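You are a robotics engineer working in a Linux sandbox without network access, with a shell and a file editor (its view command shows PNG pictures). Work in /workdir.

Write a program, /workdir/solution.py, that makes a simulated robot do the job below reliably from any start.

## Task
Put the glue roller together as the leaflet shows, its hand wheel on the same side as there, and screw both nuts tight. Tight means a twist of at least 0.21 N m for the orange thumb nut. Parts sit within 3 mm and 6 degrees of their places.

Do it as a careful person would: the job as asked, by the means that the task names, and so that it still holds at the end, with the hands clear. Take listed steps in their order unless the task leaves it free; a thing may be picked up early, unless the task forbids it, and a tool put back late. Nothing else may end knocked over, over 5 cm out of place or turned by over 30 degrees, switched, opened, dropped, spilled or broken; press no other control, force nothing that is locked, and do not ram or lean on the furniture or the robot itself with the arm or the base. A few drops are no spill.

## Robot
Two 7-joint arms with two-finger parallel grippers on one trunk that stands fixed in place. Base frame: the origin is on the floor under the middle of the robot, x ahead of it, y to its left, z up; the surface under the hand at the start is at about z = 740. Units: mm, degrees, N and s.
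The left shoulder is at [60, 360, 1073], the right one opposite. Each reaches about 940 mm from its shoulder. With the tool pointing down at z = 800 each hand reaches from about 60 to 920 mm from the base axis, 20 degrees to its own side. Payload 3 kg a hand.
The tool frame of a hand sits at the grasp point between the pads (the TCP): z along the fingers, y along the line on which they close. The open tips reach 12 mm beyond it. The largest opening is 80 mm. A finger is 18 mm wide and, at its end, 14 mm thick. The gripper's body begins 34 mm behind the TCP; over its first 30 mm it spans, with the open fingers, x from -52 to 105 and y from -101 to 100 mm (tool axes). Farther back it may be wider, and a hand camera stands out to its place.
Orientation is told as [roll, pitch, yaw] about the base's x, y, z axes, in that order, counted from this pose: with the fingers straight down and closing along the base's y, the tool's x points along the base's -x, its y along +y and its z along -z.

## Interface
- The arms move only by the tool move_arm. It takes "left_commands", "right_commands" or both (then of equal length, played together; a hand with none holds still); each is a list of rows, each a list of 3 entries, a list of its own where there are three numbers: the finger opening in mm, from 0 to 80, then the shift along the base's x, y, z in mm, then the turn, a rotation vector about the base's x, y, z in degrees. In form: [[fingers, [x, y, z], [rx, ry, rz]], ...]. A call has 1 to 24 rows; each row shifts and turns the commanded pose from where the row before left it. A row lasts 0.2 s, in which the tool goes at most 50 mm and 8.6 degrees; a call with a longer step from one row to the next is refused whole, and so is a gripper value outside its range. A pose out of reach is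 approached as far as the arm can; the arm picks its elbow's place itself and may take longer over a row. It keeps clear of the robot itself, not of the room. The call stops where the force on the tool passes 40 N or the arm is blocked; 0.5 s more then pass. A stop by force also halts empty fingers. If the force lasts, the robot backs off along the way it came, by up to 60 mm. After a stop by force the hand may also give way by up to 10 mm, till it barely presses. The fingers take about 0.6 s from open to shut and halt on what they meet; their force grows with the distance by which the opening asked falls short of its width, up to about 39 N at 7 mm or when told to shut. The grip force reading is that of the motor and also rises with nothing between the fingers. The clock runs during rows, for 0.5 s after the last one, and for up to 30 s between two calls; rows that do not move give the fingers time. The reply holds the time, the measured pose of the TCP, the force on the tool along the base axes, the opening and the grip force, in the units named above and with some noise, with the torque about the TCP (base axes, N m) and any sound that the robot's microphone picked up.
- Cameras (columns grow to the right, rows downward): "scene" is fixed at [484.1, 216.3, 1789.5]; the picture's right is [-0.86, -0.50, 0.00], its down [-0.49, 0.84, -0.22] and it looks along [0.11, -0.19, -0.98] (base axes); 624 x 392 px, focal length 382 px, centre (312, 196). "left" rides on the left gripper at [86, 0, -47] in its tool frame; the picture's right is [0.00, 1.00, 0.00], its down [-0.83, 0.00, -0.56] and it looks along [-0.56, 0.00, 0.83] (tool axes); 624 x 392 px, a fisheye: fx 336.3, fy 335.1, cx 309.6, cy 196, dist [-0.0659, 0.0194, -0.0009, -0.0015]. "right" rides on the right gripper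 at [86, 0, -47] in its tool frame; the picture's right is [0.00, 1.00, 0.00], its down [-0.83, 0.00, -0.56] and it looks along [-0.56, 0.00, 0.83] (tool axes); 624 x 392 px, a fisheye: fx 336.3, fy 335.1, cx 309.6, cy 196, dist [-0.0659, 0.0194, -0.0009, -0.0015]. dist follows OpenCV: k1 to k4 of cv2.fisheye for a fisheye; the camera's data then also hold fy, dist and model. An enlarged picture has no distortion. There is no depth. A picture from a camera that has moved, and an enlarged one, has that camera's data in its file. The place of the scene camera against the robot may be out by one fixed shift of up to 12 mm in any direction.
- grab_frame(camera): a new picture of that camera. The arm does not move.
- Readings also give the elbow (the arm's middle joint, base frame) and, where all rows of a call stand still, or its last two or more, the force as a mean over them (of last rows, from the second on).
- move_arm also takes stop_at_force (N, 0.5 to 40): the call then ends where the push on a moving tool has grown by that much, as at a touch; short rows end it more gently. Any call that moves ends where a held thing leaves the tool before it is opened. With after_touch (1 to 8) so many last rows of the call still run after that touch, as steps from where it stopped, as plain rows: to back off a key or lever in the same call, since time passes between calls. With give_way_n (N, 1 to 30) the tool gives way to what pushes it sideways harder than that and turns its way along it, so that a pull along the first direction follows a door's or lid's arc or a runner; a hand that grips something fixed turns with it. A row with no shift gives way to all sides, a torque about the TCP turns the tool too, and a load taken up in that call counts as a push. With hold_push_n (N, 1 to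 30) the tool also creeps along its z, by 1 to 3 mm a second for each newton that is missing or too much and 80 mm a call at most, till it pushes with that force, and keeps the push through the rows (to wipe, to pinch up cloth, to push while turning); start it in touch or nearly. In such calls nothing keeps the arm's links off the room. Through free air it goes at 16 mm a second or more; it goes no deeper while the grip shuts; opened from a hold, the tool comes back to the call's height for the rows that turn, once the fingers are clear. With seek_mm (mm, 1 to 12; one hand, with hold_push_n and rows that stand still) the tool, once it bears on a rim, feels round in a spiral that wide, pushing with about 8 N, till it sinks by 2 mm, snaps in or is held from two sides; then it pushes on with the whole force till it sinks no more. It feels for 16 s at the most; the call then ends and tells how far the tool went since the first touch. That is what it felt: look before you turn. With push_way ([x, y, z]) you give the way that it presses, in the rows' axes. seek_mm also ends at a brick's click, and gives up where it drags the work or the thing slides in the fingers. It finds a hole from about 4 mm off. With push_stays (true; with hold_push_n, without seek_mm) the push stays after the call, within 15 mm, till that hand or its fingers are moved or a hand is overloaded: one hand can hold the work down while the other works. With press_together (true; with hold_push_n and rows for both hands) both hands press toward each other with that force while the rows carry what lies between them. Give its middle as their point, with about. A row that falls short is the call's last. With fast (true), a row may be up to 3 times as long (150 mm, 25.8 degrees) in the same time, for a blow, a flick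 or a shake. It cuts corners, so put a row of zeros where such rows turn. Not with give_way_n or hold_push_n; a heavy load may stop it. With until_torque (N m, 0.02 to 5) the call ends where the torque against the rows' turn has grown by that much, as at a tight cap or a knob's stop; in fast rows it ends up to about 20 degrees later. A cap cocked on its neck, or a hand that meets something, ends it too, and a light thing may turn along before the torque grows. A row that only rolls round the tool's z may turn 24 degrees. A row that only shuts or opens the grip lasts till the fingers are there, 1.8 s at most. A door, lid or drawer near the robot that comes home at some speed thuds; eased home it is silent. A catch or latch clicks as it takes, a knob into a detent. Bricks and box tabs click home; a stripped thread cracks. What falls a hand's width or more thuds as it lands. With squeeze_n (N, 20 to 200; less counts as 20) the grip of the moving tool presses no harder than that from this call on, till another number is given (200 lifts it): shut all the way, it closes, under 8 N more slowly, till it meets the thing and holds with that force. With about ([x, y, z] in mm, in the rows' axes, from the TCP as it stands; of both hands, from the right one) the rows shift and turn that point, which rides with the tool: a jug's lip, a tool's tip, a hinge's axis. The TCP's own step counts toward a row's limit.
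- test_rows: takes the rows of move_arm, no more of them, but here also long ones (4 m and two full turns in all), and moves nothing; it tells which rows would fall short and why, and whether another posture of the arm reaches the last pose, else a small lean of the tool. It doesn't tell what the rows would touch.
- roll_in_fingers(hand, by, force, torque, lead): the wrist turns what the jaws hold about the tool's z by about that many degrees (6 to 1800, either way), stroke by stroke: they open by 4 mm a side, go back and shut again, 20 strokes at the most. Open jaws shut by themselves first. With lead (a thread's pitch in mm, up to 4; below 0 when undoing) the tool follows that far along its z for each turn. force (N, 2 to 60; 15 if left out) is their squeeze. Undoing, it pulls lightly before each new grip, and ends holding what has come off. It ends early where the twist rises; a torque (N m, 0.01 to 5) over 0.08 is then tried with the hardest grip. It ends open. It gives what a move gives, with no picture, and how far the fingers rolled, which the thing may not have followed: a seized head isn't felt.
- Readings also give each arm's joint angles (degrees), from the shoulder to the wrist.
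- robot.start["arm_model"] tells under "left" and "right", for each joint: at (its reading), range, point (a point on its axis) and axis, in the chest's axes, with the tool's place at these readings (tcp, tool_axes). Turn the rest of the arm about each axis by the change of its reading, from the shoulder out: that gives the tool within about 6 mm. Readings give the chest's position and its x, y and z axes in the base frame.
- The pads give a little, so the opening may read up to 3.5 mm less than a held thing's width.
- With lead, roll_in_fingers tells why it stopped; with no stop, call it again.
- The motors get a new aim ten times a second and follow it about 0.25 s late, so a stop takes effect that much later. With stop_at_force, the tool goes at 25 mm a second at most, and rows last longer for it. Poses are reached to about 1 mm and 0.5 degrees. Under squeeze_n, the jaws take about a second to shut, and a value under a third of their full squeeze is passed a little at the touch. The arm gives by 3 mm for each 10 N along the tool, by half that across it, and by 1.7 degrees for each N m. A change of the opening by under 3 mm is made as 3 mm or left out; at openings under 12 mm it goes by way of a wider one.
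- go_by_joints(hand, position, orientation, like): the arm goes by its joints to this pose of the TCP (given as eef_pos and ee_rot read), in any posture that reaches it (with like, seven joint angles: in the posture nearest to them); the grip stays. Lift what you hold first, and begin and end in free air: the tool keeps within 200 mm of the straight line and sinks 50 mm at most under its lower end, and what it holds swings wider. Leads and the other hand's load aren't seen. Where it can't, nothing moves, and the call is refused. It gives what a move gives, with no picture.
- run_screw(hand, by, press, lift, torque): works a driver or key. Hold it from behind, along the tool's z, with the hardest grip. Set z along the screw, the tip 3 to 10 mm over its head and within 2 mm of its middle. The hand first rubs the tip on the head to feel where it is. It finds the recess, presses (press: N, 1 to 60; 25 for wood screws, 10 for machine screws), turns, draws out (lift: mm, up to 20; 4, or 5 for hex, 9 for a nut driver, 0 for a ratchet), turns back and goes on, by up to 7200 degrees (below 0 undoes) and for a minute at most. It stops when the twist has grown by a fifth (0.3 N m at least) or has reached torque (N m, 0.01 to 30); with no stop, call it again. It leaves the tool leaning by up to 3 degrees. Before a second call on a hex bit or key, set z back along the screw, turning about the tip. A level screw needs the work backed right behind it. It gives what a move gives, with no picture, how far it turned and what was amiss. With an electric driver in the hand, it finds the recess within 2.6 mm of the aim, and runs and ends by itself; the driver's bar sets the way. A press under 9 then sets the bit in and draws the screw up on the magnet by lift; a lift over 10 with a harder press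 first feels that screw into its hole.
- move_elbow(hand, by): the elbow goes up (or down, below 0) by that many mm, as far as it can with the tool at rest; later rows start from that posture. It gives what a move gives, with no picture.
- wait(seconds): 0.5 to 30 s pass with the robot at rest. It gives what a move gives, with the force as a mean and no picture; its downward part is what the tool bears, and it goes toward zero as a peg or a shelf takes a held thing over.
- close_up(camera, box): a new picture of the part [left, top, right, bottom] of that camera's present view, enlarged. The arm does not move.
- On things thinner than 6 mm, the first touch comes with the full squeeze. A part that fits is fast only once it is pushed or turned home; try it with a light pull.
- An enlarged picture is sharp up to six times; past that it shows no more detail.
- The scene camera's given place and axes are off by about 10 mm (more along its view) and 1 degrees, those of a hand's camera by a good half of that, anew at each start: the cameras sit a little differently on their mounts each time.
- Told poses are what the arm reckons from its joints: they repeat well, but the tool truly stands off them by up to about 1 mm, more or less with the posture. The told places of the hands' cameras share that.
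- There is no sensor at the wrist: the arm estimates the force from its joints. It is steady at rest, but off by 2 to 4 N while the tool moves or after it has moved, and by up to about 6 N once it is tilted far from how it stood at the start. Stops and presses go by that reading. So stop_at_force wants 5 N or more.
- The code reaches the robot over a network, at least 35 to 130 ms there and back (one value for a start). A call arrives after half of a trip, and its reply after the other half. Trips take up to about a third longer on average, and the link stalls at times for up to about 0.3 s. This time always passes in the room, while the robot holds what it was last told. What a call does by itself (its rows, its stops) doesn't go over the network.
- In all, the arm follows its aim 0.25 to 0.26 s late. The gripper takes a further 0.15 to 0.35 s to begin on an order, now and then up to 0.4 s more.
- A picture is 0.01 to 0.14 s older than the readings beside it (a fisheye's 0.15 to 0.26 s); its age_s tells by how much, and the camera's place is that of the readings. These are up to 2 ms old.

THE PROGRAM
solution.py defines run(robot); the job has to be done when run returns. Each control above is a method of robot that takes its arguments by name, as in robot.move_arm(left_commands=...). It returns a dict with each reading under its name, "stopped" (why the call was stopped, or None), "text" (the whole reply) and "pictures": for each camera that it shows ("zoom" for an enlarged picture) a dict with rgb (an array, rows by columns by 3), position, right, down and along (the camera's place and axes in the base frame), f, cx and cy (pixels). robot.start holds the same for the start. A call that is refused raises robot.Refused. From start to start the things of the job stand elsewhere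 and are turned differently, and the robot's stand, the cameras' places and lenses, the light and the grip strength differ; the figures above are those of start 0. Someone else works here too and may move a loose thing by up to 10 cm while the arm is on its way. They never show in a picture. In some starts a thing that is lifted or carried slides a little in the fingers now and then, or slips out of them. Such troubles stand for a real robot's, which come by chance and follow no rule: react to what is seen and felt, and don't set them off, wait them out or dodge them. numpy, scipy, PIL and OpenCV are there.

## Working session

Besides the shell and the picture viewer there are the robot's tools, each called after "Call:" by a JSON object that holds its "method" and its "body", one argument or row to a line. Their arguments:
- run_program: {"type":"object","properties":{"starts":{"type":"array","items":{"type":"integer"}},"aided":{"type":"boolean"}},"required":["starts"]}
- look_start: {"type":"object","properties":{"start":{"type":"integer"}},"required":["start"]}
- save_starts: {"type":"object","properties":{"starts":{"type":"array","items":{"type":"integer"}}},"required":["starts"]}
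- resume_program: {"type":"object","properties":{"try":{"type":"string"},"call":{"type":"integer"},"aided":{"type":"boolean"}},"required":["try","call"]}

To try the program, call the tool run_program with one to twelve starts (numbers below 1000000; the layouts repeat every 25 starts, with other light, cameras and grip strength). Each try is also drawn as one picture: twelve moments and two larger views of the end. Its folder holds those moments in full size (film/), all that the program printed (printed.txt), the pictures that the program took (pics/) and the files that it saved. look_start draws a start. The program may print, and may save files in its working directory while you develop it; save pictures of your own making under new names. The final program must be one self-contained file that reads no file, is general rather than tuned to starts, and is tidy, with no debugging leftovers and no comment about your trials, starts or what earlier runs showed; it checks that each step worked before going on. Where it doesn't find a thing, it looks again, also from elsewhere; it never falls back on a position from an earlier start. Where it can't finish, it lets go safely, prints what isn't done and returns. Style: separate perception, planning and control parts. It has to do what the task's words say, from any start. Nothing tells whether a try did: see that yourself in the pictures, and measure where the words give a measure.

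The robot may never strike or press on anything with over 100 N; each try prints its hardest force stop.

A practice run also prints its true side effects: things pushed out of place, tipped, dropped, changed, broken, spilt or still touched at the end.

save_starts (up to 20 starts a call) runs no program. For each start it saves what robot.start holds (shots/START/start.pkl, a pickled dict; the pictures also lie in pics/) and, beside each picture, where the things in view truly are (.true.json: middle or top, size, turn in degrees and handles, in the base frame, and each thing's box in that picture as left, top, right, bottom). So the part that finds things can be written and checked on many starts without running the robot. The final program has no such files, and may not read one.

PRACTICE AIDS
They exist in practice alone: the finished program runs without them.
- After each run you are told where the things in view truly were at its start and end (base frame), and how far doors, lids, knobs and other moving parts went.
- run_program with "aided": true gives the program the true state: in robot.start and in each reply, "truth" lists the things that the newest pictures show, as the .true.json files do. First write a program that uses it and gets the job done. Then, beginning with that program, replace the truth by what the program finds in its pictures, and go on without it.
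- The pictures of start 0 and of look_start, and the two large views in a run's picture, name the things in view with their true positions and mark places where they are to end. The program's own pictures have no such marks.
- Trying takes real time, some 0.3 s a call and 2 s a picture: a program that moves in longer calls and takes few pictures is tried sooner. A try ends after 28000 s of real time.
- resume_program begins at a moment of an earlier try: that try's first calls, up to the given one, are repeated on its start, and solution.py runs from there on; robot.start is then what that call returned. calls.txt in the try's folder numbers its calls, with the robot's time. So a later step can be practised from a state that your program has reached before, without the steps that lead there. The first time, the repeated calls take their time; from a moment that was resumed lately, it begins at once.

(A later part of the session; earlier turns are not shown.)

```bash
cd /workdir && cat src/10_parts.py && cat src/30_planning.py
```

```text
# ======================================================================================
# The kit: shapes, where they may be gripped, and the leaflet's steps
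# ======================================================================================
TABLE_TOP = 740.0
BOARD_THICKNESS = 8.0
UPRIGHT_X, POST_Y, POST_TOP, STUD_TOP = 72.0, 20.5, 112.8, 128.0
FINGER_TIP = 12.3
FULL_OPENING = 80.0


def frame_shape():
    """Origin on the table under the rollers' middle; x points to the hand wheel, y away from the feed."""
    shape = Shape(3, 1.2)
    shape.prism(rectangle(-100, 100, -88, 52), 0, 10)
    for side in (-1, 1):
        low, high = side * UPRIGHT_X - 6, side * UPRIGHT_X + 6
        shape.bevel = 1.2
        shape.walls([(-28.4, 10), (28.4, 10), (28.4, POST_TOP), (12.6, POST_TOP), (12.6, 34),
                     (-12.6, 34), (-12.6, POST_TOP), (-28.4, POST_TOP)], low, high, ALONG_X)
        for y0, y1, top in ((-28.4, 28.4, 34), (-28.4, -12.6, POST_TOP), (12.6, 28.4, POST_TOP)):
            shape.block(rectangle(y0, y1, 10, top), low, high, ALONG_X)
        shape.bevel = 0
        shape.lathe([(6, 10), (6, 65)], shift(side * 42, -58), 24)
        for x, y, foot, top in ((UPRIGHT_X, -POST_Y, POST_TOP, 120), (UPRIGHT_X, POST_Y, POST_TOP, STUD_TOP),
                                (42, -58, 65, 72.6)):
            shape.lathe([(3, foot), (3, top - 1.85), (1.87, top)], shift(side * x, y), 16)
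        shape.bevel = 0.7
        for x, y, dx, dy in ((27.1, -32.5, 5.8, 1.4), (27.1, 32.5, 5.8, 1.4), (56.5, 0, 1.4, 11.9)):
            shape.prism(rectangle(side * x - dx, side * x + dx, y - dy, y + dy), 10, 12.8)
    return shape.finish()


def board_shape(cradles):
    shape = Shape(4, 1.0)
    shape.prism(rectangle(-125, 125, -130, 130), 0, BOARD_THICKNESS)
    shape.spacing, shape.bevel = 3, 0.5
    for x, (y, top) in itertools.product((-82, 62), cradles):
        shape.walls([(y - 14, 8), (y + 14, 8), (y + 14, top), (y + 11, top), (y, top - 11),
                     (y - 11, top), (y - 14, top)], x - 5, x + 5, ALONG_X)
        for side in (-1, 1):
            shape.block([(y, 8), (y + 14 * side, 8), (y + 14 * side, top), (y + 11 * side, top),
                         (y, top - 11)], x - 5, x + 5, ALONG_X)
    return shape.finish()


def leaflet_shape():
    shape = Shape(6)
    panel = shift(z=5) @ turn(EX, 60)
    shape.prism(rectangle(-210, 210, 0, 300), -3, 0, panel)
    for y in (8.3, 95.9, 181, 269):
        shape.edge((-201.6, y, 0), (201.6, y, 0), EZ, EZ, panel, drawn=True)
    for x in np.arange(-2, 3) * 100.8:
        shape.edge((x, 8.3, 0), (x, 269, 0), EZ, EZ, panel, drawn=True)
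    shape.block([(3, 0), (170, 0), (150, 260)], -208, 208, ALONG_X)
    return shape.finish()


def bearing_shape(height, groove_above, groove_below):
    shape = Shape(1.2, 0.2)
    half, radius = height / 2, 5.43
    below = arc((0, -half), radius, 180, 0, 11) if groove_below else []
    above = arc((0, half), radius, 0, -180, 11) if groove_above else []
    for low, high, width in ((-9.6, -6.6, 18), (6.6, 9.6, 18), (-6.6, 6.6, 12)):
        shape.walls([(-width, -half), *below, (width, -half), (width, half), *above, (-width, half)],
                    low, high, ALONG_X, rims=(width > 12, width > 12))
        for outline in (rectangle(-width, -radius, -half, half), rectangle(radius, width, -half, half),
                        rectangle(-width, width, radius * groove_below - half, half - radius * groove_above)):
            shape.block(outline, low, high, ALONG_X)
    return shape.finish()


def bar_shape():
    shape = Shape(1.2, 0.2)
    shape.prism(rectangle(-9, 9, -30, 30, 2), -4, 4)
    for y, side in itertools.product((-POST_Y, POST_Y), (-1, 1)):
        shape.rim(circle((0, y), 3.65, 20), 4 * side, side * EZ)
    return shape.finish()


def nut_shape():
    shape = Shape(1.2)
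    radii = np.tile([13.87, 14.39, 15, 14.39], 12)
    shape.walls(radii[:, None] * circle((0, 0), 1, 48), 6, 17)
    shape.block(circle((0, 0), 14.3, 12), 6, 17)
    shape.lathe([(8, 0), (8, 6)], rims=(True, False))
    shape.rim(circle((0, 0), 3.4, 20), 17, EZ)
    shape.rim(circle((0, 0), 3.4, 20), 0, -EZ)
    return shape.finish()


def feed_table_shape():
    shape = Shape(2, 0.4)
    shape.prism(rectangle(-56, 56, -26, 26, 3), 0, 8)
    shape.prism(rectangle(-33, -21, -24, 24), 8, 24)
    for x in (-42, 42):
        shape.rim(circle((x, 0), 3.6, 20), 8, EZ)
        shape.rim(circle((x, 0), 3.6, 20), 0, -EZ)
    return shape.finish()


def trough_shape():
    shape = Shape(2.5, 1.0)
    shape.walls(rectangle(-53.8, 53.8, -28.75, 28.75, 4.2), 1, 29.7)
    shape.rim(rectangle(-51.3, 51.3, -26.3, 26.3, 3), 29.7, EZ)
    shape.block(rectangle(-52, 52, -27, 27, 3), 0, 2)
    for side in (-1, 1):
        shape.block([(-50, side * 28.75), (50, side * 28.75), (53, side * 26.3), (-53, side * 26.3)], 1, 29.7)
        shape.block([(side * 53.8, -25), (side * 53.8, 25), (side * 51.3, 28), (side * 51.3, -28)], 1, 29.7)
    return shape.finish()


def roller_shape(radius, hand_wheel):
    shape = Shape(2.5)
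    shape.lathe([(radius, -45), (radius, 45)], ALONG_X, 48)
    for place, end in ((ALONG_X, 92 if hand_wheel else 86), (turn(EZ, 180) @ ALONG_X, 86)):
        shape.lathe([(8, 45), (8, 61)], place, 24)
        shape.lathe([(5, 61), (5, end)], place, 24)
    if hand_wheel:
        shape.lathe([(9, 92), (9, 100)], ALONG_X, 24)
        shape.bevel = 2.0
        shape.lathe([(25, 100), (25, 112)], ALONG_X, 48)
    return shape.finish()


@lru_cache(maxsize=None)
def hand_solids(inner, outer):
    """The hand in the tool frame, with the room that its fingers sweep between two openings."""
    def layers(*sections):
        return [(x, y, z) for x0, x1, y0, y1, z in sections for x, y in rectangle(x0, x1, y0, y1)]

    inner, outer = inner / 2, outer / 2
    bodies = [layers((-18, 18, -98, 98, -34), (-20, 20, -103, 103, -44), (-28, 28, -100, 100, -105)),
              layers((-52, -28, -17, 17, -83), (-52, -28, -17, 17, -45)),
              [(x, y, z) for x, z in ((74, -62), (92, -47), (100, -47), (112, -68), (92, -84)) for y in (-17, 17)],
              [(x, y, z) for x, z in ((28, -88), (28, -100), (85, -78), (80, -67)) for y in (-6, 6)],
              [(x, y, z) for x, y in circle((0, 0), 50, 12) for z in (-105, -260)]]
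    for side in (-1, 1):
        bodies += [layers((-9, 9, side * inner, side * (outer + 14.5), FINGER_TIP),
                          (-9, 9, side * inner, side * (outer + 14.5), -5)),
                   layers((-9, 9, side * (inner + 2), side * (outer + 14.5), -5),
                          (-11, 11, side * (inner + 2), side * (outer + 26.5), -23),
                          (-11, 11, side * (inner + 2), side * (outer + 26.5), -34))]
    return Solids(bodies)


@dataclass(eq=False)
class Grip:
    """A pair of faces for the pads: boxes between them, in the part's frame, and the ways to take them."""
    axis: np.ndarray
    boxes: list
    bites: tuple
    offsets: tuple = (0,)
    angles: tuple = tuple(range(0, 360, 10))


@dataclass(eq=False)
class Kind:
    """A sort of thing. twins are the turns that leave it the same, berth is extra room kept round it,
    its weight (N) acts at x = balance, and faint allows for edges that show poorly or, below 0,
    are so few that they are easily matched by chance."""
    name: str
    shape: Shape
    colour: str = None
    twins: tuple = (np.eye(4),)
    grips: tuple = ()
    stands: bool = False
    rolls: bool = False
    berth: float = 0.0
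    weight: float = 0.5
    balance: float = 0.0
    faint: float = 0.0


@dataclass(eq=False)
class Step:
    """One part's seat in the frame, how far above it the part is lined up, how far it may slide home,
    and how far along x it keeps aside in its slot to pass a roller's shoulder."""
    kind: Kind
    seat: np.ndarray
    entry: float
    fall: float = 0.0
    aside: float = 0.0


COARSE = tuple(range(0, 360, 15))
HALF_TURN = (np.eye(4), turn(EZ, 180))
BOX_TURNS = HALF_TURN + (turn(EX, 180), turn(EY, 180))


def bearing_kind(name, colour, height, groove_above, groove_below):
    half = height / 2
    flanges = [((x - 1.5, -18, -half), (x + 1.5, 18, half)) for x in (-8.1, 8.1)]
    grips = (Grip(EX, [((-9.6, -18, -half), (9.6, 18, half))], (7.5, 10.3, 14, 19), (0, -6, 6)),
             Grip(EY, flanges, (7.5, 10, 12, 14, 19), (0, -5, 5, -9, 9)),
             Grip(EZ, [((-6, y - 3, -half), (6, y + 3, half)) for y in (-9, 9)], (10, 14), (0, -7, 7), COARSE))
    twins = BOX_TURNS if groove_above == groove_below else HALF_TURN
    return Kind(name, bearing_shape(height, groove_above, groove_below), colour, twins, grips)


def roller_kind(name, colour, radius, hand_wheel, weight):
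    grip = Grip(EY, [((-45, -radius, -5), (45, radius, 5))], (13.8,), (0, -10, 10, -16, 16, -24, 24),
                (0, -10, 10, -20, 20, -30, 30))
    twins = [turn(EX, angle) @ flip for angle in (0, -10, 10, -20, 20, -30, 30)
             for flip in HALF_TURN[:1 if hand_wheel else 2]]
    return Kind(name, roller_shape(radius, hand_wheel), colour, tuple(twins), (grip,), rolls=True,
                weight=weight, balance=8.0 * hand_wheel, faint=0.08)


SIDES = (-UPRIGHT_X, UPRIGHT_X)
FRAME = Kind("frame", frame_shape(), "red", stands=True, grips=(
    *[Grip(EY, [((x - 6, -28.4, 88), (x + 6, 28.4, POST_TOP))], (22,), angles=(0, -10, 10, -20, 20)) for x in SIDES],
    *[Grip(EX, [((x - 6, y - 7.9, 88), (x + 6, y + 7.9, POST_TOP))], (17,), angles=(0, -15, 15, -30, 30))
      for x in SIDES for y in (-POST_Y, POST_Y)]))
LEAFLET = Kind("leaflet", leaflet_shape(), "grey", stands=True, berth=4.0)
BEARING_BOARD = Kind("bearing board", board_shape(()), twins=HALF_TURN, stands=True)
ROLLER_BOARD = Kind("roller board", board_shape(((2, 36), (90, 42))), stands=True)
TROUGH = Kind("glue trough", trough_shape(), "gold", HALF_TURN, (
    Grip(EY, [((-50, -28.75, 1), (50, 28.75, 29.7))], (12, 16, 22), (0, -10, 10, -18, 18, -30, 30)),
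    Grip(EZ, [((-50, y - 2, 0), (50, y + 2, 29.7)) for y in (-26.8, 26.8)], (10, 14), (0, -15, 15), COARSE)))
BRONZE = bearing_kind("bronze bearing", "gold", 18, True, False)
NYLON = bearing_kind("nylon bearing", "white", 43, True, True)
CAP = bearing_kind("blue cap", "blue", 17.25, False, True)
STEEL = roller_kind("steel roller", "grey", 22, True, 6.0)
RUBBER = roller_kind("rubber roller", "green", 18, False, 2.0)
BAR = Kind("bridge bar", bar_shape(), "grey", BOX_TURNS, (
    Grip(EX, [((-9, -28, -4), (9, 28, 4))], (2.5, 3.8, 5.3, 6.3, 8, 11), (0, -8, 8, -16, 16)),
    Grip(EY, [((-7, -30, -4), (7, 30, 4))], (2.5, 3.8, 5.3, 6.3, 8, 11)),
    Grip(EZ, [((-9, -30, -4), (9, 30, 4))], (9, 14), (0, -12, 12), COARSE)), faint=-0.05)
NUT = Kind("thumb nut", nut_shape(), "orange", tuple(turn(EZ, angle) for angle in range(0, 360, 30)), (
    Grip(EY, [((-5, -14.5, 6), (5, 14.5, 17))], (4, 6.5, 9, 11, 14)),
    Grip(EZ, [((-6, -6, 0), (6, 6, 17))], (9, 13), angles=(0,))))
FEED_TABLE = Kind("feed table", feed_table_shape(), "grey", grips=(
    Grip(EX, [((-33, -24, 8), (-21, 24, 24))], (12.5, 9), (0, -8, 8, -14, 14)),
    Grip(EY, [((-53, -26, 0), (53, 26, 8))], (6.3, 8, 12), (0, -12, 12, 24, -40)),
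    Grip(EZ, [((-18, -26, 0), (53, 26, 8))], (12, 18), (0, -16, 16), COARSE)))

STEPS = [Step(TROUGH, shift(z=10), 7),
         *[Step(BRONZE, shift(x, 0, 43), 82, fall=46) for x in SIDES],
         Step(STEEL, shift(z=52), 13),
         *[Step(NYLON, shift(x, 0, 73.5), 64, fall=5, aside=0.5 * np.sign(x)) for x in SIDES],
         Step(RUBBER, shift(z=95), 13),
         *[Step(CAP, shift(x, 0, 103.6), 21, fall=10, aside=0.5 * np.sign(x)) for x in SIDES],
         *[Step(BAR, shift(x, 0, POST_TOP + 4), 18, fall=2) for x in SIDES],
         *[Step(NUT, shift(x, POST_Y, POST_TOP + 8), 10) for x in SIDES],
         Step(FEED_TABLE, shift(0, -58, 65), 10.5, fall=2)]


@dataclass(eq=False)
class Thing:
    kind: Kind
    pose: np.ndarray
    step: Step = None

    @property
    def centre(self):
        return apply(self.pose, self.kind.shape.centre)

    @property
    def solids(self):
        return self.kind.shape.solids


# ======================================================================================
# Planning: reach, free room, routes and viewpoints
# ======================================================================================
DOWN = turn(EY, 180)
CEILING = TABLE_TOP + 155
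TRAVEL_ROOM = 12.0


@dataclass(eq=False)
class Postures:
    """For each tool pose: its cost (inf if out of reach), the wrist's turn, and balls round the forearm."""
    cost: np.ndarray
    twist: np.ndarray
    bearing: np.ndarray
    balls: np.ndarray


class Kinematics:
    """An arm with its elbow up, measured from the robot's model of it."""

    def __init__(self, model, chest):
        points, axes = apply(chest, model["point"]), np.array(model["axis"]) @ chest[:3, :3].T
        tool = chest @ pose(model["tcp"], np.array(model["tool_axes"]).T)
        self.shoulder, elbow, wrist = points[0], points[3], points[4]
        self.upper, self.fore = np.linalg.norm(elbow - self.shoulder), np.linalg.norm(wrist - elbow)
        self.droop = np.arccos(abs(unit(wrist - elbow) @ axes[4]))
        x, y, z = -apply(inverse(tool), wrist)
        self.back, self.aside = z, np.hypot(x, y)
        turns = np.sign(axes[6] @ tool[:3, 2]) * (np.array(model["range"][6]) - model["at"][6])
        self.mid_twist, self.free_twist = turns.mean() - np.degrees(np.arctan2(y, x)), np.ptp(turns) / 2 - 14

    def postures(self, tools):
        tools = np.asarray(tools)
        along = tools[..., :3, 2]
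        hub = tools[..., :3, 3] - self.back * along
        forearm = unit(unit(hub - self.shoulder) - 0.6 * EZ)
        for _ in range(6):
            outward = unit(forearm - (forearm * along).sum(-1, keepdims=True) * along)
            line = hub - self.aside * outward - self.shoulder
            length = np.linalg.norm(line, axis=-1, keepdims=True)
            inner = (self.fore ** 2 + length ** 2 - self.upper ** 2) / (2 * self.fore * length)
            slope = np.arcsin(line[..., 2:] / length) - np.arccos(np.clip(inner, -1, 1)) - self.droop
            forearm = unit(line * (1, 1, 0)) * np.cos(slope) + EZ * np.sin(slope)
        sideways = np.cross(along, outward)
        twist = np.degrees(np.arctan2((tools[..., :3, 0] * sideways).sum(-1), (tools[..., :3, 0] * outward).sum(-1)))
        twist = wrap(twist - self.mid_twist)
        stretch = length[..., 0] / (self.upper + self.fore)
        bend = np.degrees(np.arccos(np.clip((forearm * along).sum(-1), -1, 1)))
        forward = (outward * line).sum(-1) > 0
        cost = (np.maximum(stretch - 0.94, 0) / 0.04) ** 2 + (np.maximum(35 - bend, 0) / 15) ** 2 + (
            np.maximum(np.abs(twist) - self.free_twist + 25, 0) / 25) ** 2
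        able = (stretch < 0.99) & (stretch > 0.33) & (bend > 14) & forward & (np.abs(twist) < self.free_twist)
        wrist = self.shoulder + line
        balls = [wrist - back * forearm + side * sideways for back in (0, 90, 180) for side in (-75, 0, 75)]
        return Postures(np.where(able, cost, np.inf), twist + self.mid_twist,
                        np.degrees(np.arctan2(line[..., 1], line[..., 0])), np.stack(balls, -2))

    def split(self, tools):
        """Each pose's lean from the vertical, as a rotation vector, and its turn as the wrist is wound."""
        tools, postures = np.asarray(tools), self.postures(tools)
        axes = np.cross(-EZ, tools[:, :3, 2])
        leans = unit(axes) * np.arctan2(np.linalg.norm(axes, axis=1), -tools[:, 2, 2])[:, None]
        across = Rotation.from_rotvec(-leans).apply(tools[:, :3, 0])
        wound = postures.bearing - postures.twist
        return np.degrees(leans), wound + wrap(np.degrees(np.arctan2(across[:, 1], across[:, 0])) - wound) - 180

    def sweep(self, start, goal):
        """Poses on the straight way, turning the way round that the wrist's range allows."""
        leans, spins = self.split([start, goal])
        count = int(max(np.linalg.norm(goal[:3, 3] - start[:3, 3]) / 25,
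                        np.hypot(spins[1] - spins[0], np.linalg.norm(leans[1] - leans[0])) / 7.5)) + 1
        shares = np.arange(1, count + 1) / count
        return [pose(start[:3, 3] + share * (goal[:3, 3] - start[:3, 3]))
                @ turn(leans[0] + share * (leans[1] - leans[0]))
                @ turn(EZ, spins[0] + share * (spins[1] - spins[0])) @ DOWN for share in shares]


class Obstacles:
    """The table and some of the things on it."""
    BALL_RADIUS = 58.0

    def __init__(self, things):
        self.things = list(things)
        self.clouds = [apply(thing.pose, thing.solids.cloud) for thing in self.things]
        self.boxes = np.array([(cloud.min(0), cloud.max(0)) for cloud in self.clouds]).reshape(-1, 2, 3)

    def _near(self, points, enough):
        gaps = np.maximum(self.boxes[:, 0] - points.max(0), points.min(0) - self.boxes[:, 1]).max(1)
        return [(self.things[k], self.clouds[k]) for k in np.flatnonzero(gaps < enough + 5)]

    def room(self, solids, place, enough):
        """Free distance round these solids, counted up to `enough`."""
        points, back = apply(place, solids.cloud), inverse(place)
        least = min(enough, points[:, 2].min() - TABLE_TOP)
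        for thing, cloud in self._near(points, enough):
            reach = least + thing.kind.berth
            if least > -3:
                least = min(solids.clearance(apply(back, cloud), reach),
                            thing.solids.clearance(apply(inverse(thing.pose), points), reach)) - thing.kind.berth
        return least

    @cached_property
    def firm(self):
        """Only the things whose places are known exactly."""
        return Obstacles(thing for thing in self.things if not thing.kind.berth)

    def admit(self, kind, place):
        """Whether a thing could be at that pose without being sunk into something."""
        return self.firm.room(kind.shape.solids, place, 1) > -3 and self.room(kind.shape.solids, place, 1) > -7

    def bear(self, kind, place):
        """Whether a thing at that pose would rest on something."""
        return self.admit(kind, place) and self.firm.room(kind.shape.solids, place, 5) < 3

    def rested(self, kind, place):
        """A fitted pose put right: level if it nearly is, and just touching what it lies on."""
        axis = np.abs(place[2, :3]).argmax()
        up = place[:3, axis] * np.sign(place[2, axis])
        if angle_between(up, EZ) < 2.5 and not kind.rolls:
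            centre = apply(place, kind.shape.centre)
            place = pose(centre) @ align(up, EZ) @ pose(-centre) @ place
        gap = self.firm.room(kind.shape.solids, place, 5)
        return shift(z=-np.clip(gap, -2, 2) * (gap < 3)) @ place

    def way_room(self, kinematics, tools, bodies, enough):
        """Least room along these tool poses for the bodies (solids, pose in the tool); -inf if out of reach."""
        postures = kinematics.postures(tools)
        if not np.isfinite(postures.cost).all() or np.abs(np.diff(postures.twist)).max(initial=0) > 60:
            return -np.inf
        balls, reach = postures.balls.reshape(-1, 3), enough + self.BALL_RADIUS
        least = min([reach, balls[:, 2].min() - TABLE_TOP - BOARD_THICKNESS] + [
            thing.solids.clearance(apply(inverse(thing.pose), balls), reach)
            for thing, _ in self._near(balls, reach)]) - self.BALL_RADIUS
        for tool, (solids, place) in itertools.product(tools, bodies):
            if least > 0:
                least = self.room(solids, tool @ place, least)
        return least

    def hide(self, points, eye):
        """Which of the points some thing hides from the eye."""
        hidden = np.zeros(len(points), bool)
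        for thing, _ in self._near(np.vstack([points, eye]), 0):
            back = inverse(thing.pose)
            hidden |= thing.solids.hides(apply(back, points), apply(back, eye))
        return hidden


def nearest(arms, point):
    return min(arms, key=lambda arm: np.linalg.norm(point[:2] - arm.kinematics.shoulder[:2]))


def lowest(tool, bodies):
    return min(apply(tool @ place, solids.corners)[:, 2].min() for solids, place in bodies)


def raised(tool, bodies):
    """The pose straight above this one from which the bodies pass over everything but the leaflet."""
    return shift(z=max(0.0, CEILING - lowest(tool, bodies))) @ tool


def plan_route(arm, obstacles, goal):
    """Poses that lead up, across and to the place above the goal from which the tool sinks to it."""
    bodies, kinematics = arm.bodies(), arm.kinematics
    first, last = raised(arm.aim, bodies), raised(goal, bodies)
    rooms = [obstacles.way_room(kinematics, [end], bodies, TRAVEL_ROOM) - 1 for end in (first, last)]
    wanted = max(2, min([TRAVEL_ROOM, *filter(np.isfinite, rooms)]))

    def drawn_back(tool, by, levelled):
        place = tool[:3, 3] + by * unit((kinematics.shoulder - tool[:3, 3]) * (1, 1, 0)) + by / 4 * EZ
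        return pose(place, (align(tool[:3, 2], -EZ) @ tool if levelled else tool)[:3, :3])

    for detour in itertools.product((0, 40, 90, 160, 240), (False, True)):
        corners = [first, *(drawn_back(end, *detour) for end in (first, last) if any(detour)), last]
        way = [raised(tool, bodies) for a, b in zip(corners, corners[1:]) for tool in kinematics.sweep(a, b)]
        # The arm may start a little beyond the limits that plans keep to.
        within = np.isfinite(kinematics.postures(way[:5]).cost).argmax()
        if obstacles.way_room(kinematics, way[within:], bodies, TRAVEL_ROOM) >= wanted:
            return [first] + way
    return None


def in_sight(arm, tool, point, radius, obstacles):
    """Whether the hand's camera, with the tool at this pose, sees round the point."""
    view = tool @ arm.camera.mount @ arm.camera.correction
    points = point + radius * np.array([(0, 0, 0), EX, -EX, EY, -EY])
    pixels = arm.camera.pixels(apply(inverse(view), points))
    back = inverse(tool)
    eye = apply(back, view[:3, 3])
    local = apply(back, points)
    return bool(((pixels > 8) & (pixels < PICTURE_SIZE - 8)).all()
                and not arm.hand.hides(local, eye + HOUSING * unit(local[0] - eye)).any()
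                and not obstacles.hide(points, view[:3, 3]).any())


def hidden_share(thing, obstacles, eye):
    shape = thing.kind.shape
    index = shape.outline(apply(inverse(thing.pose), eye) - shape.centre)
    return obstacles.hide(apply(thing.pose, shape.points[index]), eye).mean()


def sameness(point, earlier, eye):
    """How much a look at the point from this eye would repeat the earlier ones."""
    return sum(np.exp(-(angle_between(point - eye, point - other) / 35) ** 2) for other in earlier)


def plan_view(arm, obstacles, blockers, point, radius, distance, drawback):
    """A pose from which the camera sees the point; drawback tells what speaks against a place of the eye."""
    mount = arm.camera.mount @ arm.camera.correction
    outward = unit((point - arm.kinematics.shoulder) * (1, 1, 0))
    tools, costs = [], []
    for lean, yaw, aim in itertools.product((0, 14, 28, -14), range(0, 360, 20), (4, 16)):
        tool = turn(np.cross(outward, EZ), lean) @ turn(EZ, yaw) @ DOWN
        sight = (tool @ mount @ turn(EX, aim))[:3, 2]
        cost = 6 * drawback(point - distance * sight) + ((angle_between(sight, -EZ) - 30) / 16) ** 2 + abs(lean) / 40
        for stretch in (1.0, 1.25):
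            tools.append(pose(point - stretch * distance * sight - (tool @ mount)[:3, 3]) @ tool)
            costs.append(cost + 3 * (stretch - 1))
    tools = np.array(tools)
    spins = arm.kinematics.split(np.concatenate([tools, arm.aim[None]]))[1]
    costs = (np.array(costs) + arm.kinematics.postures(tools).cost + np.abs(spins[:-1] - spins[-1]) / 250
             + np.linalg.norm(tools[:, :3, 3] - arm.aim[:3, 3], axis=1) / 500)
    for k in np.argsort(costs)[:np.isfinite(costs).sum()]:
        tool = tools[k]
        if (lowest(tool, arm.bodies()) > CEILING - 1 and in_sight(arm, tool, point, radius, blockers)
                and obstacles.way_room(arm.kinematics, [tool], arm.bodies(), 25) >= 20
                and plan_route(arm, obstacles, tool)):
            return tool
    return None
```

```bash
cd /workdir && cat src/32_grasps.py && cat src/34_drag.py
```

```text
# ======================================================================================
# Planning: a grasp that suits both the place where a part lies and the place where it goes
# ======================================================================================
PAD = np.array([(x, 0, z) for x in np.arange(-8.5, 9) for z in np.arange(-4.5, FINGER_TIP)])
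CAMERA_PLACE = np.array([86.0, 0.0, -47.0])
HOVER = 40.0
AMPLE_ROOM = 5.0
NEAR_EDGE = 545.0
EASY_REACH, FULL_REACH = 750.0, 815.0


@dataclass(eq=False)
class Grasp:
    """The tool's pose in the part's frame, the part's width there, and a cost for how unsure the hold is."""
    tool: np.ndarray
    width: float
    cost: float = 0.0
    rough: bool = False

    def squared(self):
        """The same grasp with the pads flat on the part's faces, as they are once they press."""
        across, point = self.tool[:3, 1], self.tool[:3, 3]
        return Grasp(pose(point) @ align(across, np.round(across)) @ pose(-point) @ self.tool, self.width)


@dataclass(eq=False)
class Site:
    """The poses that a part has or may get, their costs, and what the hand has to allow for there."""
    poses: np.ndarray
    obstacles: Obstacles
    spares: tuple
    costs: np.ndarray = 0.0
    falls: tuple = (0.0,)
    most_lean: float = 65.0
    least_room: float = 1.2


@dataclass(eq=False)
class Stance:
    """How the hand takes a part or lets it go: the part's resting pose, and the fingers' opening."""
    cost: float
    tool: np.ndarray
    rest: np.ndarray
    opening: float
    fall: float


@dataclass(eq=False)
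class Transfer:
    cost: float
    arm: "Arm"
    grasp: Grasp
    take: Stance
    leave: Stance


@lru_cache(maxsize=None)
def grasps_of(kind):
    grasps = []
    for grip in kind.grips:
        flips = (1,) if any(apply(twin, grip.axis) @ grip.axis < -0.99 for twin in kind.twins) else (1, -1)
        boxes = np.array(grip.boxes, float)
        low, high = boxes[:, 0].min(0), boxes[:, 1].max(0)
        width = (high - low) @ grip.axis
        hand = hand_solids(width + 4, width + 4)
        for angle, offset, bite, flip in itertools.product(grip.angles, grip.offsets, grip.bites, flips):
            along, across = apply(turn(grip.axis, angle), -EX if grip.axis[2] else -EZ), flip * grip.axis
            through = (low + high) / 2 + offset * np.cross(grip.axis, along)
            slanted = np.abs(along) > 1e-6
            entry = ((np.where(along > 0, low, high) - through)[slanted] / along[slanted]).max()
            tool = pose(through + (entry + bite - FINGER_TIP) * along,
                        np.array([np.cross(across, along), across, along]).T)
            pad = apply(tool, PAD)
            within = (pad[:, None] >= boxes[:, 0]) & (pad[:, None] <= boxes[:, 1]) | (grip.axis > 0)
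            contact = pad[within.all(2).any(1)]
            cloud = apply(inverse(tool), kind.shape.solids.cloud)
            from_camera = np.linalg.norm(cloud - CAMERA_PLACE, axis=1).min()
            if len(contact) >= 30 and hand.clearance(cloud, 2) > 1 and (from_camera > 20 or kind.stands):
                lever = np.cross(contact.mean(0) - kind.balance * EX, EZ) @ grip.axis
                grasps.append(Grasp(tool, width, 150 / len(contact) + (kind.weight * lever / 60) ** 2
                                    + abs(offset) / 40 + (25 / from_camera) ** 2))
    return grasps


def rough_grasps(thing):
    """Grasps from any side, to which a small part turns itself: for fishing it out of a tight spot."""
    corners, grasps = apply(thing.pose, thing.solids.corners) - thing.centre, []
    for yaw, lean, bite in itertools.product(range(0, 360, 10), range(-48, 49, 12), (6, 10, 15)):
        tool = turn(EZ, yaw) @ turn(EY, lean) @ DOWN
        across, up = corners @ tool[:3, 1], corners[:, 2]
        tips = max(up.max() - bite, up.min() + 1.5) - apply(tool, PAD)[:, 2].min()
        tool[:3, 3] = thing.centre + (across.min() + across.max()) / 2 * tool[:3, 1] + tips * EZ
        if np.ptp(across) < FULL_OPENING - 7:
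            grasps.append(Grasp(inverse(thing.pose) @ tool, np.ptp(across), np.ptp(across) / 8 + 15 / bite, True))
    return grasps


def wary_of(tried, kind, grasps):
    """The grasps, made dearer the more of the tried ones came from the same side."""
    tools = np.array(kind.twins) @ np.reshape([grasp.tool for grasp in tried], (-1, 1, 4, 4))

    def repeats(grasp):
        along, across = (tools[..., :3, axis] @ grasp.tool[:3, axis] for axis in (2, 1))
        return ((along > 0.97) & (np.abs(across) > 0.97)).any(1).sum()

    return [replace(grasp, cost=grasp.cost + repeats(grasp) ** 2) for grasp in grasps]


def backed_off(tool, by):
    """The pose that far back, on the steepest line that runs along the pads."""
    across = tool[:3, 1]
    return pose(by * unit(EZ - across[2] * across)) @ tool


def rough_costs(arm, site, grasps):
    """For each grasp and each of a site's poses: what the arm's posture and the hand's lean cost."""
    tools = site.poses[None] @ np.array([grasp.tool for grasp in grasps])[:, None]
    leans = np.degrees(np.arccos(np.clip(-tools[..., 2, 2], -1, 1)))
    costs, able = np.full(leans.shape, np.inf), leans < site.most_lean
    heights = tools[able][:, 2] @ np.insert(hand_solids(0, 0).corners, 3, 1, axis=1).T
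    able[able] = heights.min(1, initial=np.inf) > TABLE_TOP
    costs[able] = arm.kinematics.postures(tools[able]).cost + (leans[able] / 30) ** 2
    return costs + site.costs


def best_stance(arm, site, grasp, rough, bound=np.inf):
    """The cheapest way, under the bound, for the hand to come to or leave a site with this grasp."""
    def hand(spare):
        return hand_solids(round(grasp.width), round(min(grasp.width + spare, FULL_OPENING)))

    extras = sorted((fall / 12 + 8 / spare, fall, spare) for fall in site.falls for spare in site.spares)
    best = None
    for k in np.argsort(rough)[:14]:
        lowest_tool = site.poses[k] @ grasp.tool
        if rough[k] + extras[0][0] >= bound or site.obstacles.room(
                hand(min(site.spares)), shift(z=max(site.falls)) @ lowest_tool, 2) < site.least_room:
            continue
        for extra, fall, spare in extras:
            if rough[k] + extra < bound:
                tool, bodies = shift(z=fall) @ lowest_tool, [(hand(spare), np.eye(4))]
                way = [tool, backed_off(tool, 12), backed_off(tool, HOVER), raised(backed_off(tool, HOVER), bodies)]
                room = site.obstacles.way_room(arm.kinematics, way, bodies, AMPLE_ROOM)
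                cost = rough[k] + extra + 4 / room - 4 / AMPLE_ROOM if room >= site.least_room else np.inf
                if cost < bound:
                    best, bound = Stance(cost, tool, site.poses[k], min(grasp.width + spare, FULL_OPENING), fall), cost
    return best


def plan_leaving(arm, grasp, target):
    """How to leave a part that is held already; it seldom sits quite as planned, so the limits are wider."""
    site = replace(target, least_room=0.4, most_lean=1.15 * target.most_lean)
    return best_stance(arm, site, grasp, rough_costs(arm, site, [grasp])[0])


def plan_transfer(arms, grasps, source, target):
    """The best arm and grasp to take a part from one site to another, or None."""
    options = []
    for arm, first in itertools.product(arms, range(0, len(grasps), 100)):
        batch = grasps[first:first + 100]
        here, there = rough_costs(arm, source, batch), rough_costs(arm, target, batch)
        options += [(grasp.cost + a.min() + b.min(), arm, grasp, a, b) for grasp, a, b in zip(batch, here, there)]
    best, bound = None, np.inf
    for floor, arm, grasp, here, there in sorted(options, key=lambda option: option[0]):
        if floor + 1 >= bound:
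            break
        take = best_stance(arm, source, grasp, here, bound - grasp.cost - there.min())
        leave = take and best_stance(arm, target, grasp, there, bound - grasp.cost - take.cost)
        if leave:
            best = Transfer(grasp.cost + take.cost + leave.cost, arm, grasp, take, leave)
            bound = 0.95 * best.cost
    return best


def plan_stroke(arm, obstacles):
    """Poses for a clockwise turn of the hand, in small steps, that passes through its present pose."""
    for back in (50, 75, 25, 100, 0):
        stroke = [arm.aim @ turn(EZ, angle - back) for angle in range(0, 105, 5)]
        if obstacles.way_room(arm.kinematics, stroke[::2], [(hand_solids(28, 44), np.eye(4))], 2) > 0:
            return stroke
    return None


def lying_site(thing, others):
    return Site(thing.pose @ np.array(thing.kind.twins), Obstacles(others), (18, 12, 7))


def seat_site(step, frame, others):
    return Site(frame.pose @ step.seat @ np.array(step.kind.twins), Obstacles(others), (10, 6),
                falls=tuple(np.unique(np.linspace(0, step.fall, 7))), most_lean=4.0 if step.kind is NUT else 50.0)


class Relief:
    """The table from above: how high things stand on it."""
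    CELL, LOW, HIGH = 2.0, np.array([400.0, -700.0]), np.array([1200.0, 700.0])

    def __init__(self, things):
        self.heights = np.zeros(((self.HIGH - self.LOW) / self.CELL).astype(int), np.float32)
        bodies = [apply(thing.pose, body) for thing in things for body in thing.solids.bodies]
        for body in sorted(bodies, key=lambda body: body[:, 2].max()):
            outline = cv2.convexHull(np.stack(self.cells(body)[::-1], -1))
            cv2.fillConvexPoly(self.heights, outline, float(body[:, 2].max() - TABLE_TOP))
        self.heights[:int((NEAR_EDGE - self.LOW[0]) / self.CELL)] = -1

    def keep_between(self, things):
        """Trust the table's top only between these things, which stand on it."""
        corners = np.vstack([apply(thing.pose, thing.solids.corners) for thing in things])
        between = cv2.fillConvexPoly(np.zeros(self.heights.shape, np.uint8),
                                     cv2.convexHull(np.stack(self.cells(corners)[::-1], -1)), 1)
        self.heights[between == 0] = -1

    def cells(self, points):
        index = np.clip(np.round((points[..., :2] - self.LOW) / self.CELL), 0, np.array(self.heights.shape) - 1)
        return tuple(np.moveaxis(index.astype(np.int32), -1, 0))

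    def margins(self, free):
        """For each cell, the distance to the nearest one that is not free."""
        return self.CELL * cv2.distanceTransform(free.astype(np.uint8), cv2.DIST_L2, 5)


def free_spots(radius, others, shoulders):
    """A few level places with room for that radius, within reach of those shoulders, and the cost of each."""
    relief = Relief(others)
    relief.keep_between([other for other in others if other.kind.stands])
    spots = np.array([(*spot, TABLE_TOP) for spot in grid((NEAR_EDGE, -500), (860, 500), 12)])
    cells, costs = relief.cells(spots), np.full(len(spots), np.inf)
    for level in (0, BOARD_THICKNESS):
        spare = relief.margins(np.abs(relief.heights - level) < 0.5)[cells] - 0.8 * radius
        spots[spare > 0, 2], costs[spare > 0] = TABLE_TOP + level, 8 / spare[spare > 0]
    for height, wanted in ((12, 45), (60, 110)):
        costs += 3 * np.maximum(1 - (relief.margins(relief.heights < height)[cells] - radius) / wanted, 0)
    for shoulder in shoulders:
        costs += np.maximum(np.linalg.norm(spots[:, :2] - shoulder[:2], axis=1) - 720, 0) / 12
    chosen = []
    for k in np.argsort(costs)[:np.isfinite(costs).sum()]:
        if len(chosen) < 6 and all(np.linalg.norm(spots[k] - spots[other]) > 55 for other in chosen):
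            chosen.append(k)
    return [(spots[k], costs[k]) for k in chosen]


def ways_to_rest(kind):
    """Groups of turns, best first: upright, tipped so that the part rights itself, on a side, or nearly so."""
    def tipped(place, share):
        size = np.ptp(apply(place, kind.shape.solids.corners), axis=0)
        tips = share * np.degrees(np.arctan2(size[:2], size[2]))
        return [turn(axis, side * tip) @ place for axis, tip in zip((EY, EX), tips) for side in (-1, 1)]

    level = np.eye(4)
    if kind.rolls:
        return [[level]]
    sides = [align(up, EZ) for up in (EX, -EX, EY, -EY) if np.abs(up) @ kind.shape.solids.high < 31]
    return [[level], tipped(level, 0.45), tipped(level, 0.8), sides,
            [place for side in sides for place in tipped(side, 0.5)]]


def resting_sites(kind, groups, others, shoulders, falls=(0.0, 3.0)):
    """For each group of turns, the free places where a part may be put down like that."""
    shape, obstacles = kind.shape, Obstacles(others)
    spots = free_spots(min(shape.radius, 62), others, shoulders)
    for turns in groups:
        poses, costs = [], []
        for (spot, cost), tilt, yaw in itertools.product(spots, turns, range(0, 360, 30)):
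            place = turn(EZ, yaw) @ pose(rotation=tilt[:3, :3]) @ pose(-shape.centre)
            place = pose(spot - EZ * apply(place, shape.solids.corners)[:, 2].min()) @ place
            if not kind.rolls or obstacles.room(shape.solids, shift(z=8) @ place, 8) > 7:
                poses.append(place)
                costs.append(cost)
        if poses:
            yield Site(np.array(poses), obstacles, (10, 6), np.array(costs), falls)


def plan_restaging(arms, thing, others, seat, tried):
    """A transfer that turns a part toward upright, else one that brings it to a freer place; and its site.
    If the nearer arm hardly reaches the part's seat, that place is one from which the other can take over."""
    kind, source = thing.kind, lying_site(thing, others)
    shoulders = [nearest(arms, thing.centre).kinematics.shoulder]
    if np.linalg.norm(seat[:2, 3] - shoulders[0][:2]) > FULL_REACH - 25:
        shoulders.append(nearest(arms, seat[:3, 3]).kinematics.shoulder)
    options = [(grasps_of(kind), ways_to_rest(kind) + [[thing.pose]]), (rough_grasps(thing), [[thing.pose]])]
    for grasps, groups in options:
        for site in resting_sites(kind, groups, others, shoulders):
            if transfer := plan_transfer(arms, wary_of(tried, kind, grasps), source, site):
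                return transfer, site
    return None


def ways_into_the_open(thing, obstacles, shoulder):
    """Level moves that take a part away from tall things, or nearer to the arm, best first."""
    relief = Relief(obstacles.things)
    margins = relief.margins((relief.heights >= 0) & (relief.heights < 12))

    def merit(move):
        spot = thing.centre + move
        return min(margins[relief.cells(spot)], 80) - max(np.linalg.norm((spot - shoulder)[:2]) - EASY_REACH, 0)

    def room(move):
        return obstacles.firm.room(thing.solids, pose(move + 3 * EZ) @ thing.pose, 2)

    least, present, moves = room(np.zeros(3)) - 1, merit(np.zeros(3)), []
    for x, y in circle((0, 0), 10, 24):
        moves += itertools.takewhile(lambda move: room(move) > least, np.arange(1, 9)[:, None] * (x, y, 0))
    return sorted((move for move in moves if merit(move) > present + 5), key=merit, reverse=True)


def plan_raking(arms, thing, others):
    """An arm, the pose in which its shut fingers press on a part, and the move that draws the part out."""
    obstacles, bodies = Obstacles(others), [(hand_solids(0, 0), np.eye(4))]
    top = np.r_[thing.centre[:2], apply(thing.pose, thing.solids.corners)[:, 2].max()]
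    stances = []
    for lean, yaw, arm in itertools.product((0, -15, 15, -30, 30, -42, 42, -52, 52), range(0, 360, 15), arms):
        tool = pose(top) @ turn(EZ, yaw) @ turn(EY, lean) @ DOWN @ shift(9 * np.sign(lean), 0, -FINGER_TIP)
        way = [shift(z=-2) @ tool, shift(z=15) @ tool, raised(tool, bodies)]
        if obstacles.way_room(arm.kinematics, way, bodies, 3) > 2:
            stances.append((arm, tool))
    moves = ways_into_the_open(thing, obstacles, nearest(arms, thing.centre).kinematics.shoulder)
    for move, (arm, tool) in itertools.product(moves[:40], stances[:25]):
        way = [pose(share * move - 2 * EZ) @ tool for share in (1, 0.75, 0.5, 0.25)]
        if obstacles.way_room(arm.kinematics, [raised(way[0], bodies)] + way, bodies, 3) > 2:
            return arm, tool, move
    return None


def refuges(arm, others):
    """Sites for getting rid of a held part, best first; a roller goes back to where it lay."""
    kind, shoulders = arm.load.kind, [arm.kinematics.shoulder]
    origin = [Site(arm.origin @ np.array(kind.twins), Obstacles(others), (10, 6), falls=(0.0, 3.0))]
    yield from origin * kind.rolls
    yield from resting_sites(kind, ways_to_rest(kind), others, shoulders)
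    yield from origin
    yield from resting_sites(kind, [[DOWN @ inverse(arm.grasp.tool)]], others, shoulders, (0.0, 4.0, 8.0, 16.0))


# ======================================================================================
# Planning: sliding the frame to where both hands can work on it from straight above
# ======================================================================================
FRAME_PIVOT, FRAME_GYRATION = np.array([0.0, -15.0]), 100.0
FRAME_RIM = np.array([point for a, b in itertools.pairwise(2 * rectangle(-100, 100, -88, 52))
                      for point in np.linspace(a, b, 20, endpoint=False)][:80])
STUDS = np.array([(x, y) for x in SIDES for y in (-POST_Y, POST_Y)])
PULL_STEP, PULL_STEPS = 10.0, 20


def flat(place):
    return np.array([place[0, 3], place[1, 3], heading(place)])


def unflat(state):
    return shift(*state[:2], TABLE_TOP) @ turn(EZ, state[2])


def spots_of(states, points):
    """Where points of the frame lie for each of its states (x, y, heading)."""
    turned = np.exp(1j * np.radians(states[..., 2:])) * (points[:, 0] + 1j * points[:, 1])
    return states[..., None, :2] + np.stack([turned.real, turned.imag], -1)


def pulled(states, handle, moves):
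    """The frame's states after a point of it has made short moves; it swings round that point as friction wants."""
    at, pivot = np.moveaxis(spots_of(states, np.array([handle, FRAME_PIVOT])), -2, 0)
    lever = at - pivot
    swing = (lever[..., 0] * moves[..., 1] - lever[..., 1] * moves[..., 0]) / (
        FRAME_GYRATION ** 2 + (lever ** 2).sum(-1))
    after = states + np.degrees(swing)[..., None] * EZ
    after[..., :2] += at + moves - spots_of(after, handle[None])[..., 0, :]
    return after


class Dragging:
    """Looks for a few straight pulls that bring the frame within easy reach without touching anything."""

    def __init__(self, frame, others, fine_arm, heavy_arm):
        self.frame, self.arms = frame, (fine_arm, heavy_arm)
        self.others = [thing for thing in others if not thing.step]
        self.all_others = others
        self.relief = Relief(self.others)
        self.margins = self.relief.margins(self.relief.heights == 0)
        self.loose = np.array([thing.centre[:2] for thing in self.others if thing.kind.grips]).reshape(-1, 2)

    def shortfall(self, states):
        """By how much the studs or the middle lie beyond easy reach."""
        spans = [np.linalg.norm(spots_of(states, points) - arm.kinematics.shoulder[:2], axis=-1).max(-1)
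                 for arm, points in zip(self.arms, (STUDS, np.zeros((1, 2))))]
        return np.maximum(np.array(spans) - EASY_REACH, 0).sum(0)

    def awkwardness(self, states):
        gaps = np.linalg.norm(spots_of(states, STUDS)[..., None, :] - self.loose, axis=-1).min(-2)
        return self.shortfall(states) + (np.maximum(135 - gaps, 0) ** 2).sum(-1) / 150

    def margin(self, states):
        return self.margins[self.relief.cells(spots_of(states, FRAME_RIM))].min(-1)

    def pulls(self, states, handle):
        """The states along pulls in every direction from each state, and whether each can be reached."""
        moves = np.array(circle((0, 0), PULL_STEP, 24))
        now, wanted = np.repeat(states[:, None], len(moves), 1), np.minimum(self.margin(states), 10)[:, None]
        tracks, able = [now], [np.ones(now.shape[:2], bool)]
        for count in range(PULL_STEPS):
            now = pulled(now, handle, moves)
            tracks.append(now)
            able.append(able[-1] & (self.margin(now) >= np.minimum(wanted + 0.4 * count, 10 + 0.4 * count)))
        tracks = np.stack(tracks, 2)
        at = spots_of(tracks, handle[None])[..., 0, :]
        reached = [np.logical_and.accumulate(np.linalg.norm(at - arm.kinematics.shoulder[:2], axis=-1) < FULL_REACH, 2)
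                   for arm in self.arms]
        return tracks, np.stack(able, 2) & np.any(reached, 0)

    def first_pulls(self):
        """Pulls (handle, states on the way) that begin the best series of pulls, best first."""
        states, costs, firsts, results = flat(self.frame.pose)[None], np.zeros(1), [None], []
        present = self.awkwardness(states)[0]
        for _ in range(4):
            options = []
            for handle in np.array([(x, 0.0) for x in SIDES]):
                tracks, able = self.pulls(states, handle)
                spent = costs[:, None, None] + 4 + 0.15 * np.arange(PULL_STEPS + 1) + np.zeros(able.shape)
                totals = spent + [self.awkwardness(fan) for fan in tracks]
                options += [(totals[k], spent[k], tracks[k], firsts[k[0]] or (handle, tracks[k[:2]][:k[2] + 1]))
                            for k in map(tuple, np.argwhere(able)) if k[2] > 1 and k[2] % 2 == 0]
            kept = {}
            for option in sorted(options, key=lambda option: option[0]):
                if len(kept) < 150:
                    kept.setdefault(tuple(np.round(option[2] / (20, 20, 10))), option)
            if not kept:
                break
            totals, costs, states, firsts = zip(*kept.values())
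            costs, states = np.array(costs), np.array(states)
            results += [(total, first) for total, first in zip(totals, firsts) if total < present - 6]
        return list({id(first): first for _, first in sorted(results, key=lambda result: result[0])}.values())

    def plan(self):
        """The arm, its grasp and stance, and the frame's poses for the next pull; None if no pull helps."""
        site = lying_site(self.frame, self.all_others)
        for handle, states in self.first_pulls()[:40]:
            poses, options = [unflat(state) for state in states], []
            grasps = [grasp for grasp in grasps_of(FRAME) if grasp.tool[0, 3] * handle[0] > 0]
            for arm in self.arms:
                for grasp, rough in zip(grasps, rough_costs(arm, site, grasps)):
                    stance = best_stance(arm, site, grasp, rough)
                    way = [place @ grasp.tool for place in poses]
                    if stance and Obstacles(self.others).way_room(
                            arm.kinematics, way[::2], [(hand_solids(FULL_OPENING, FULL_OPENING), np.eye(4))], 9) > 8:
                        strain = arm.kinematics.postures(way).cost.max()
                        options.append((grasp.cost + stance.cost + strain, arm, grasp, stance))
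            if options:
                return (*min(options, key=lambda option: option[0])[1:], poses)
        return None
```

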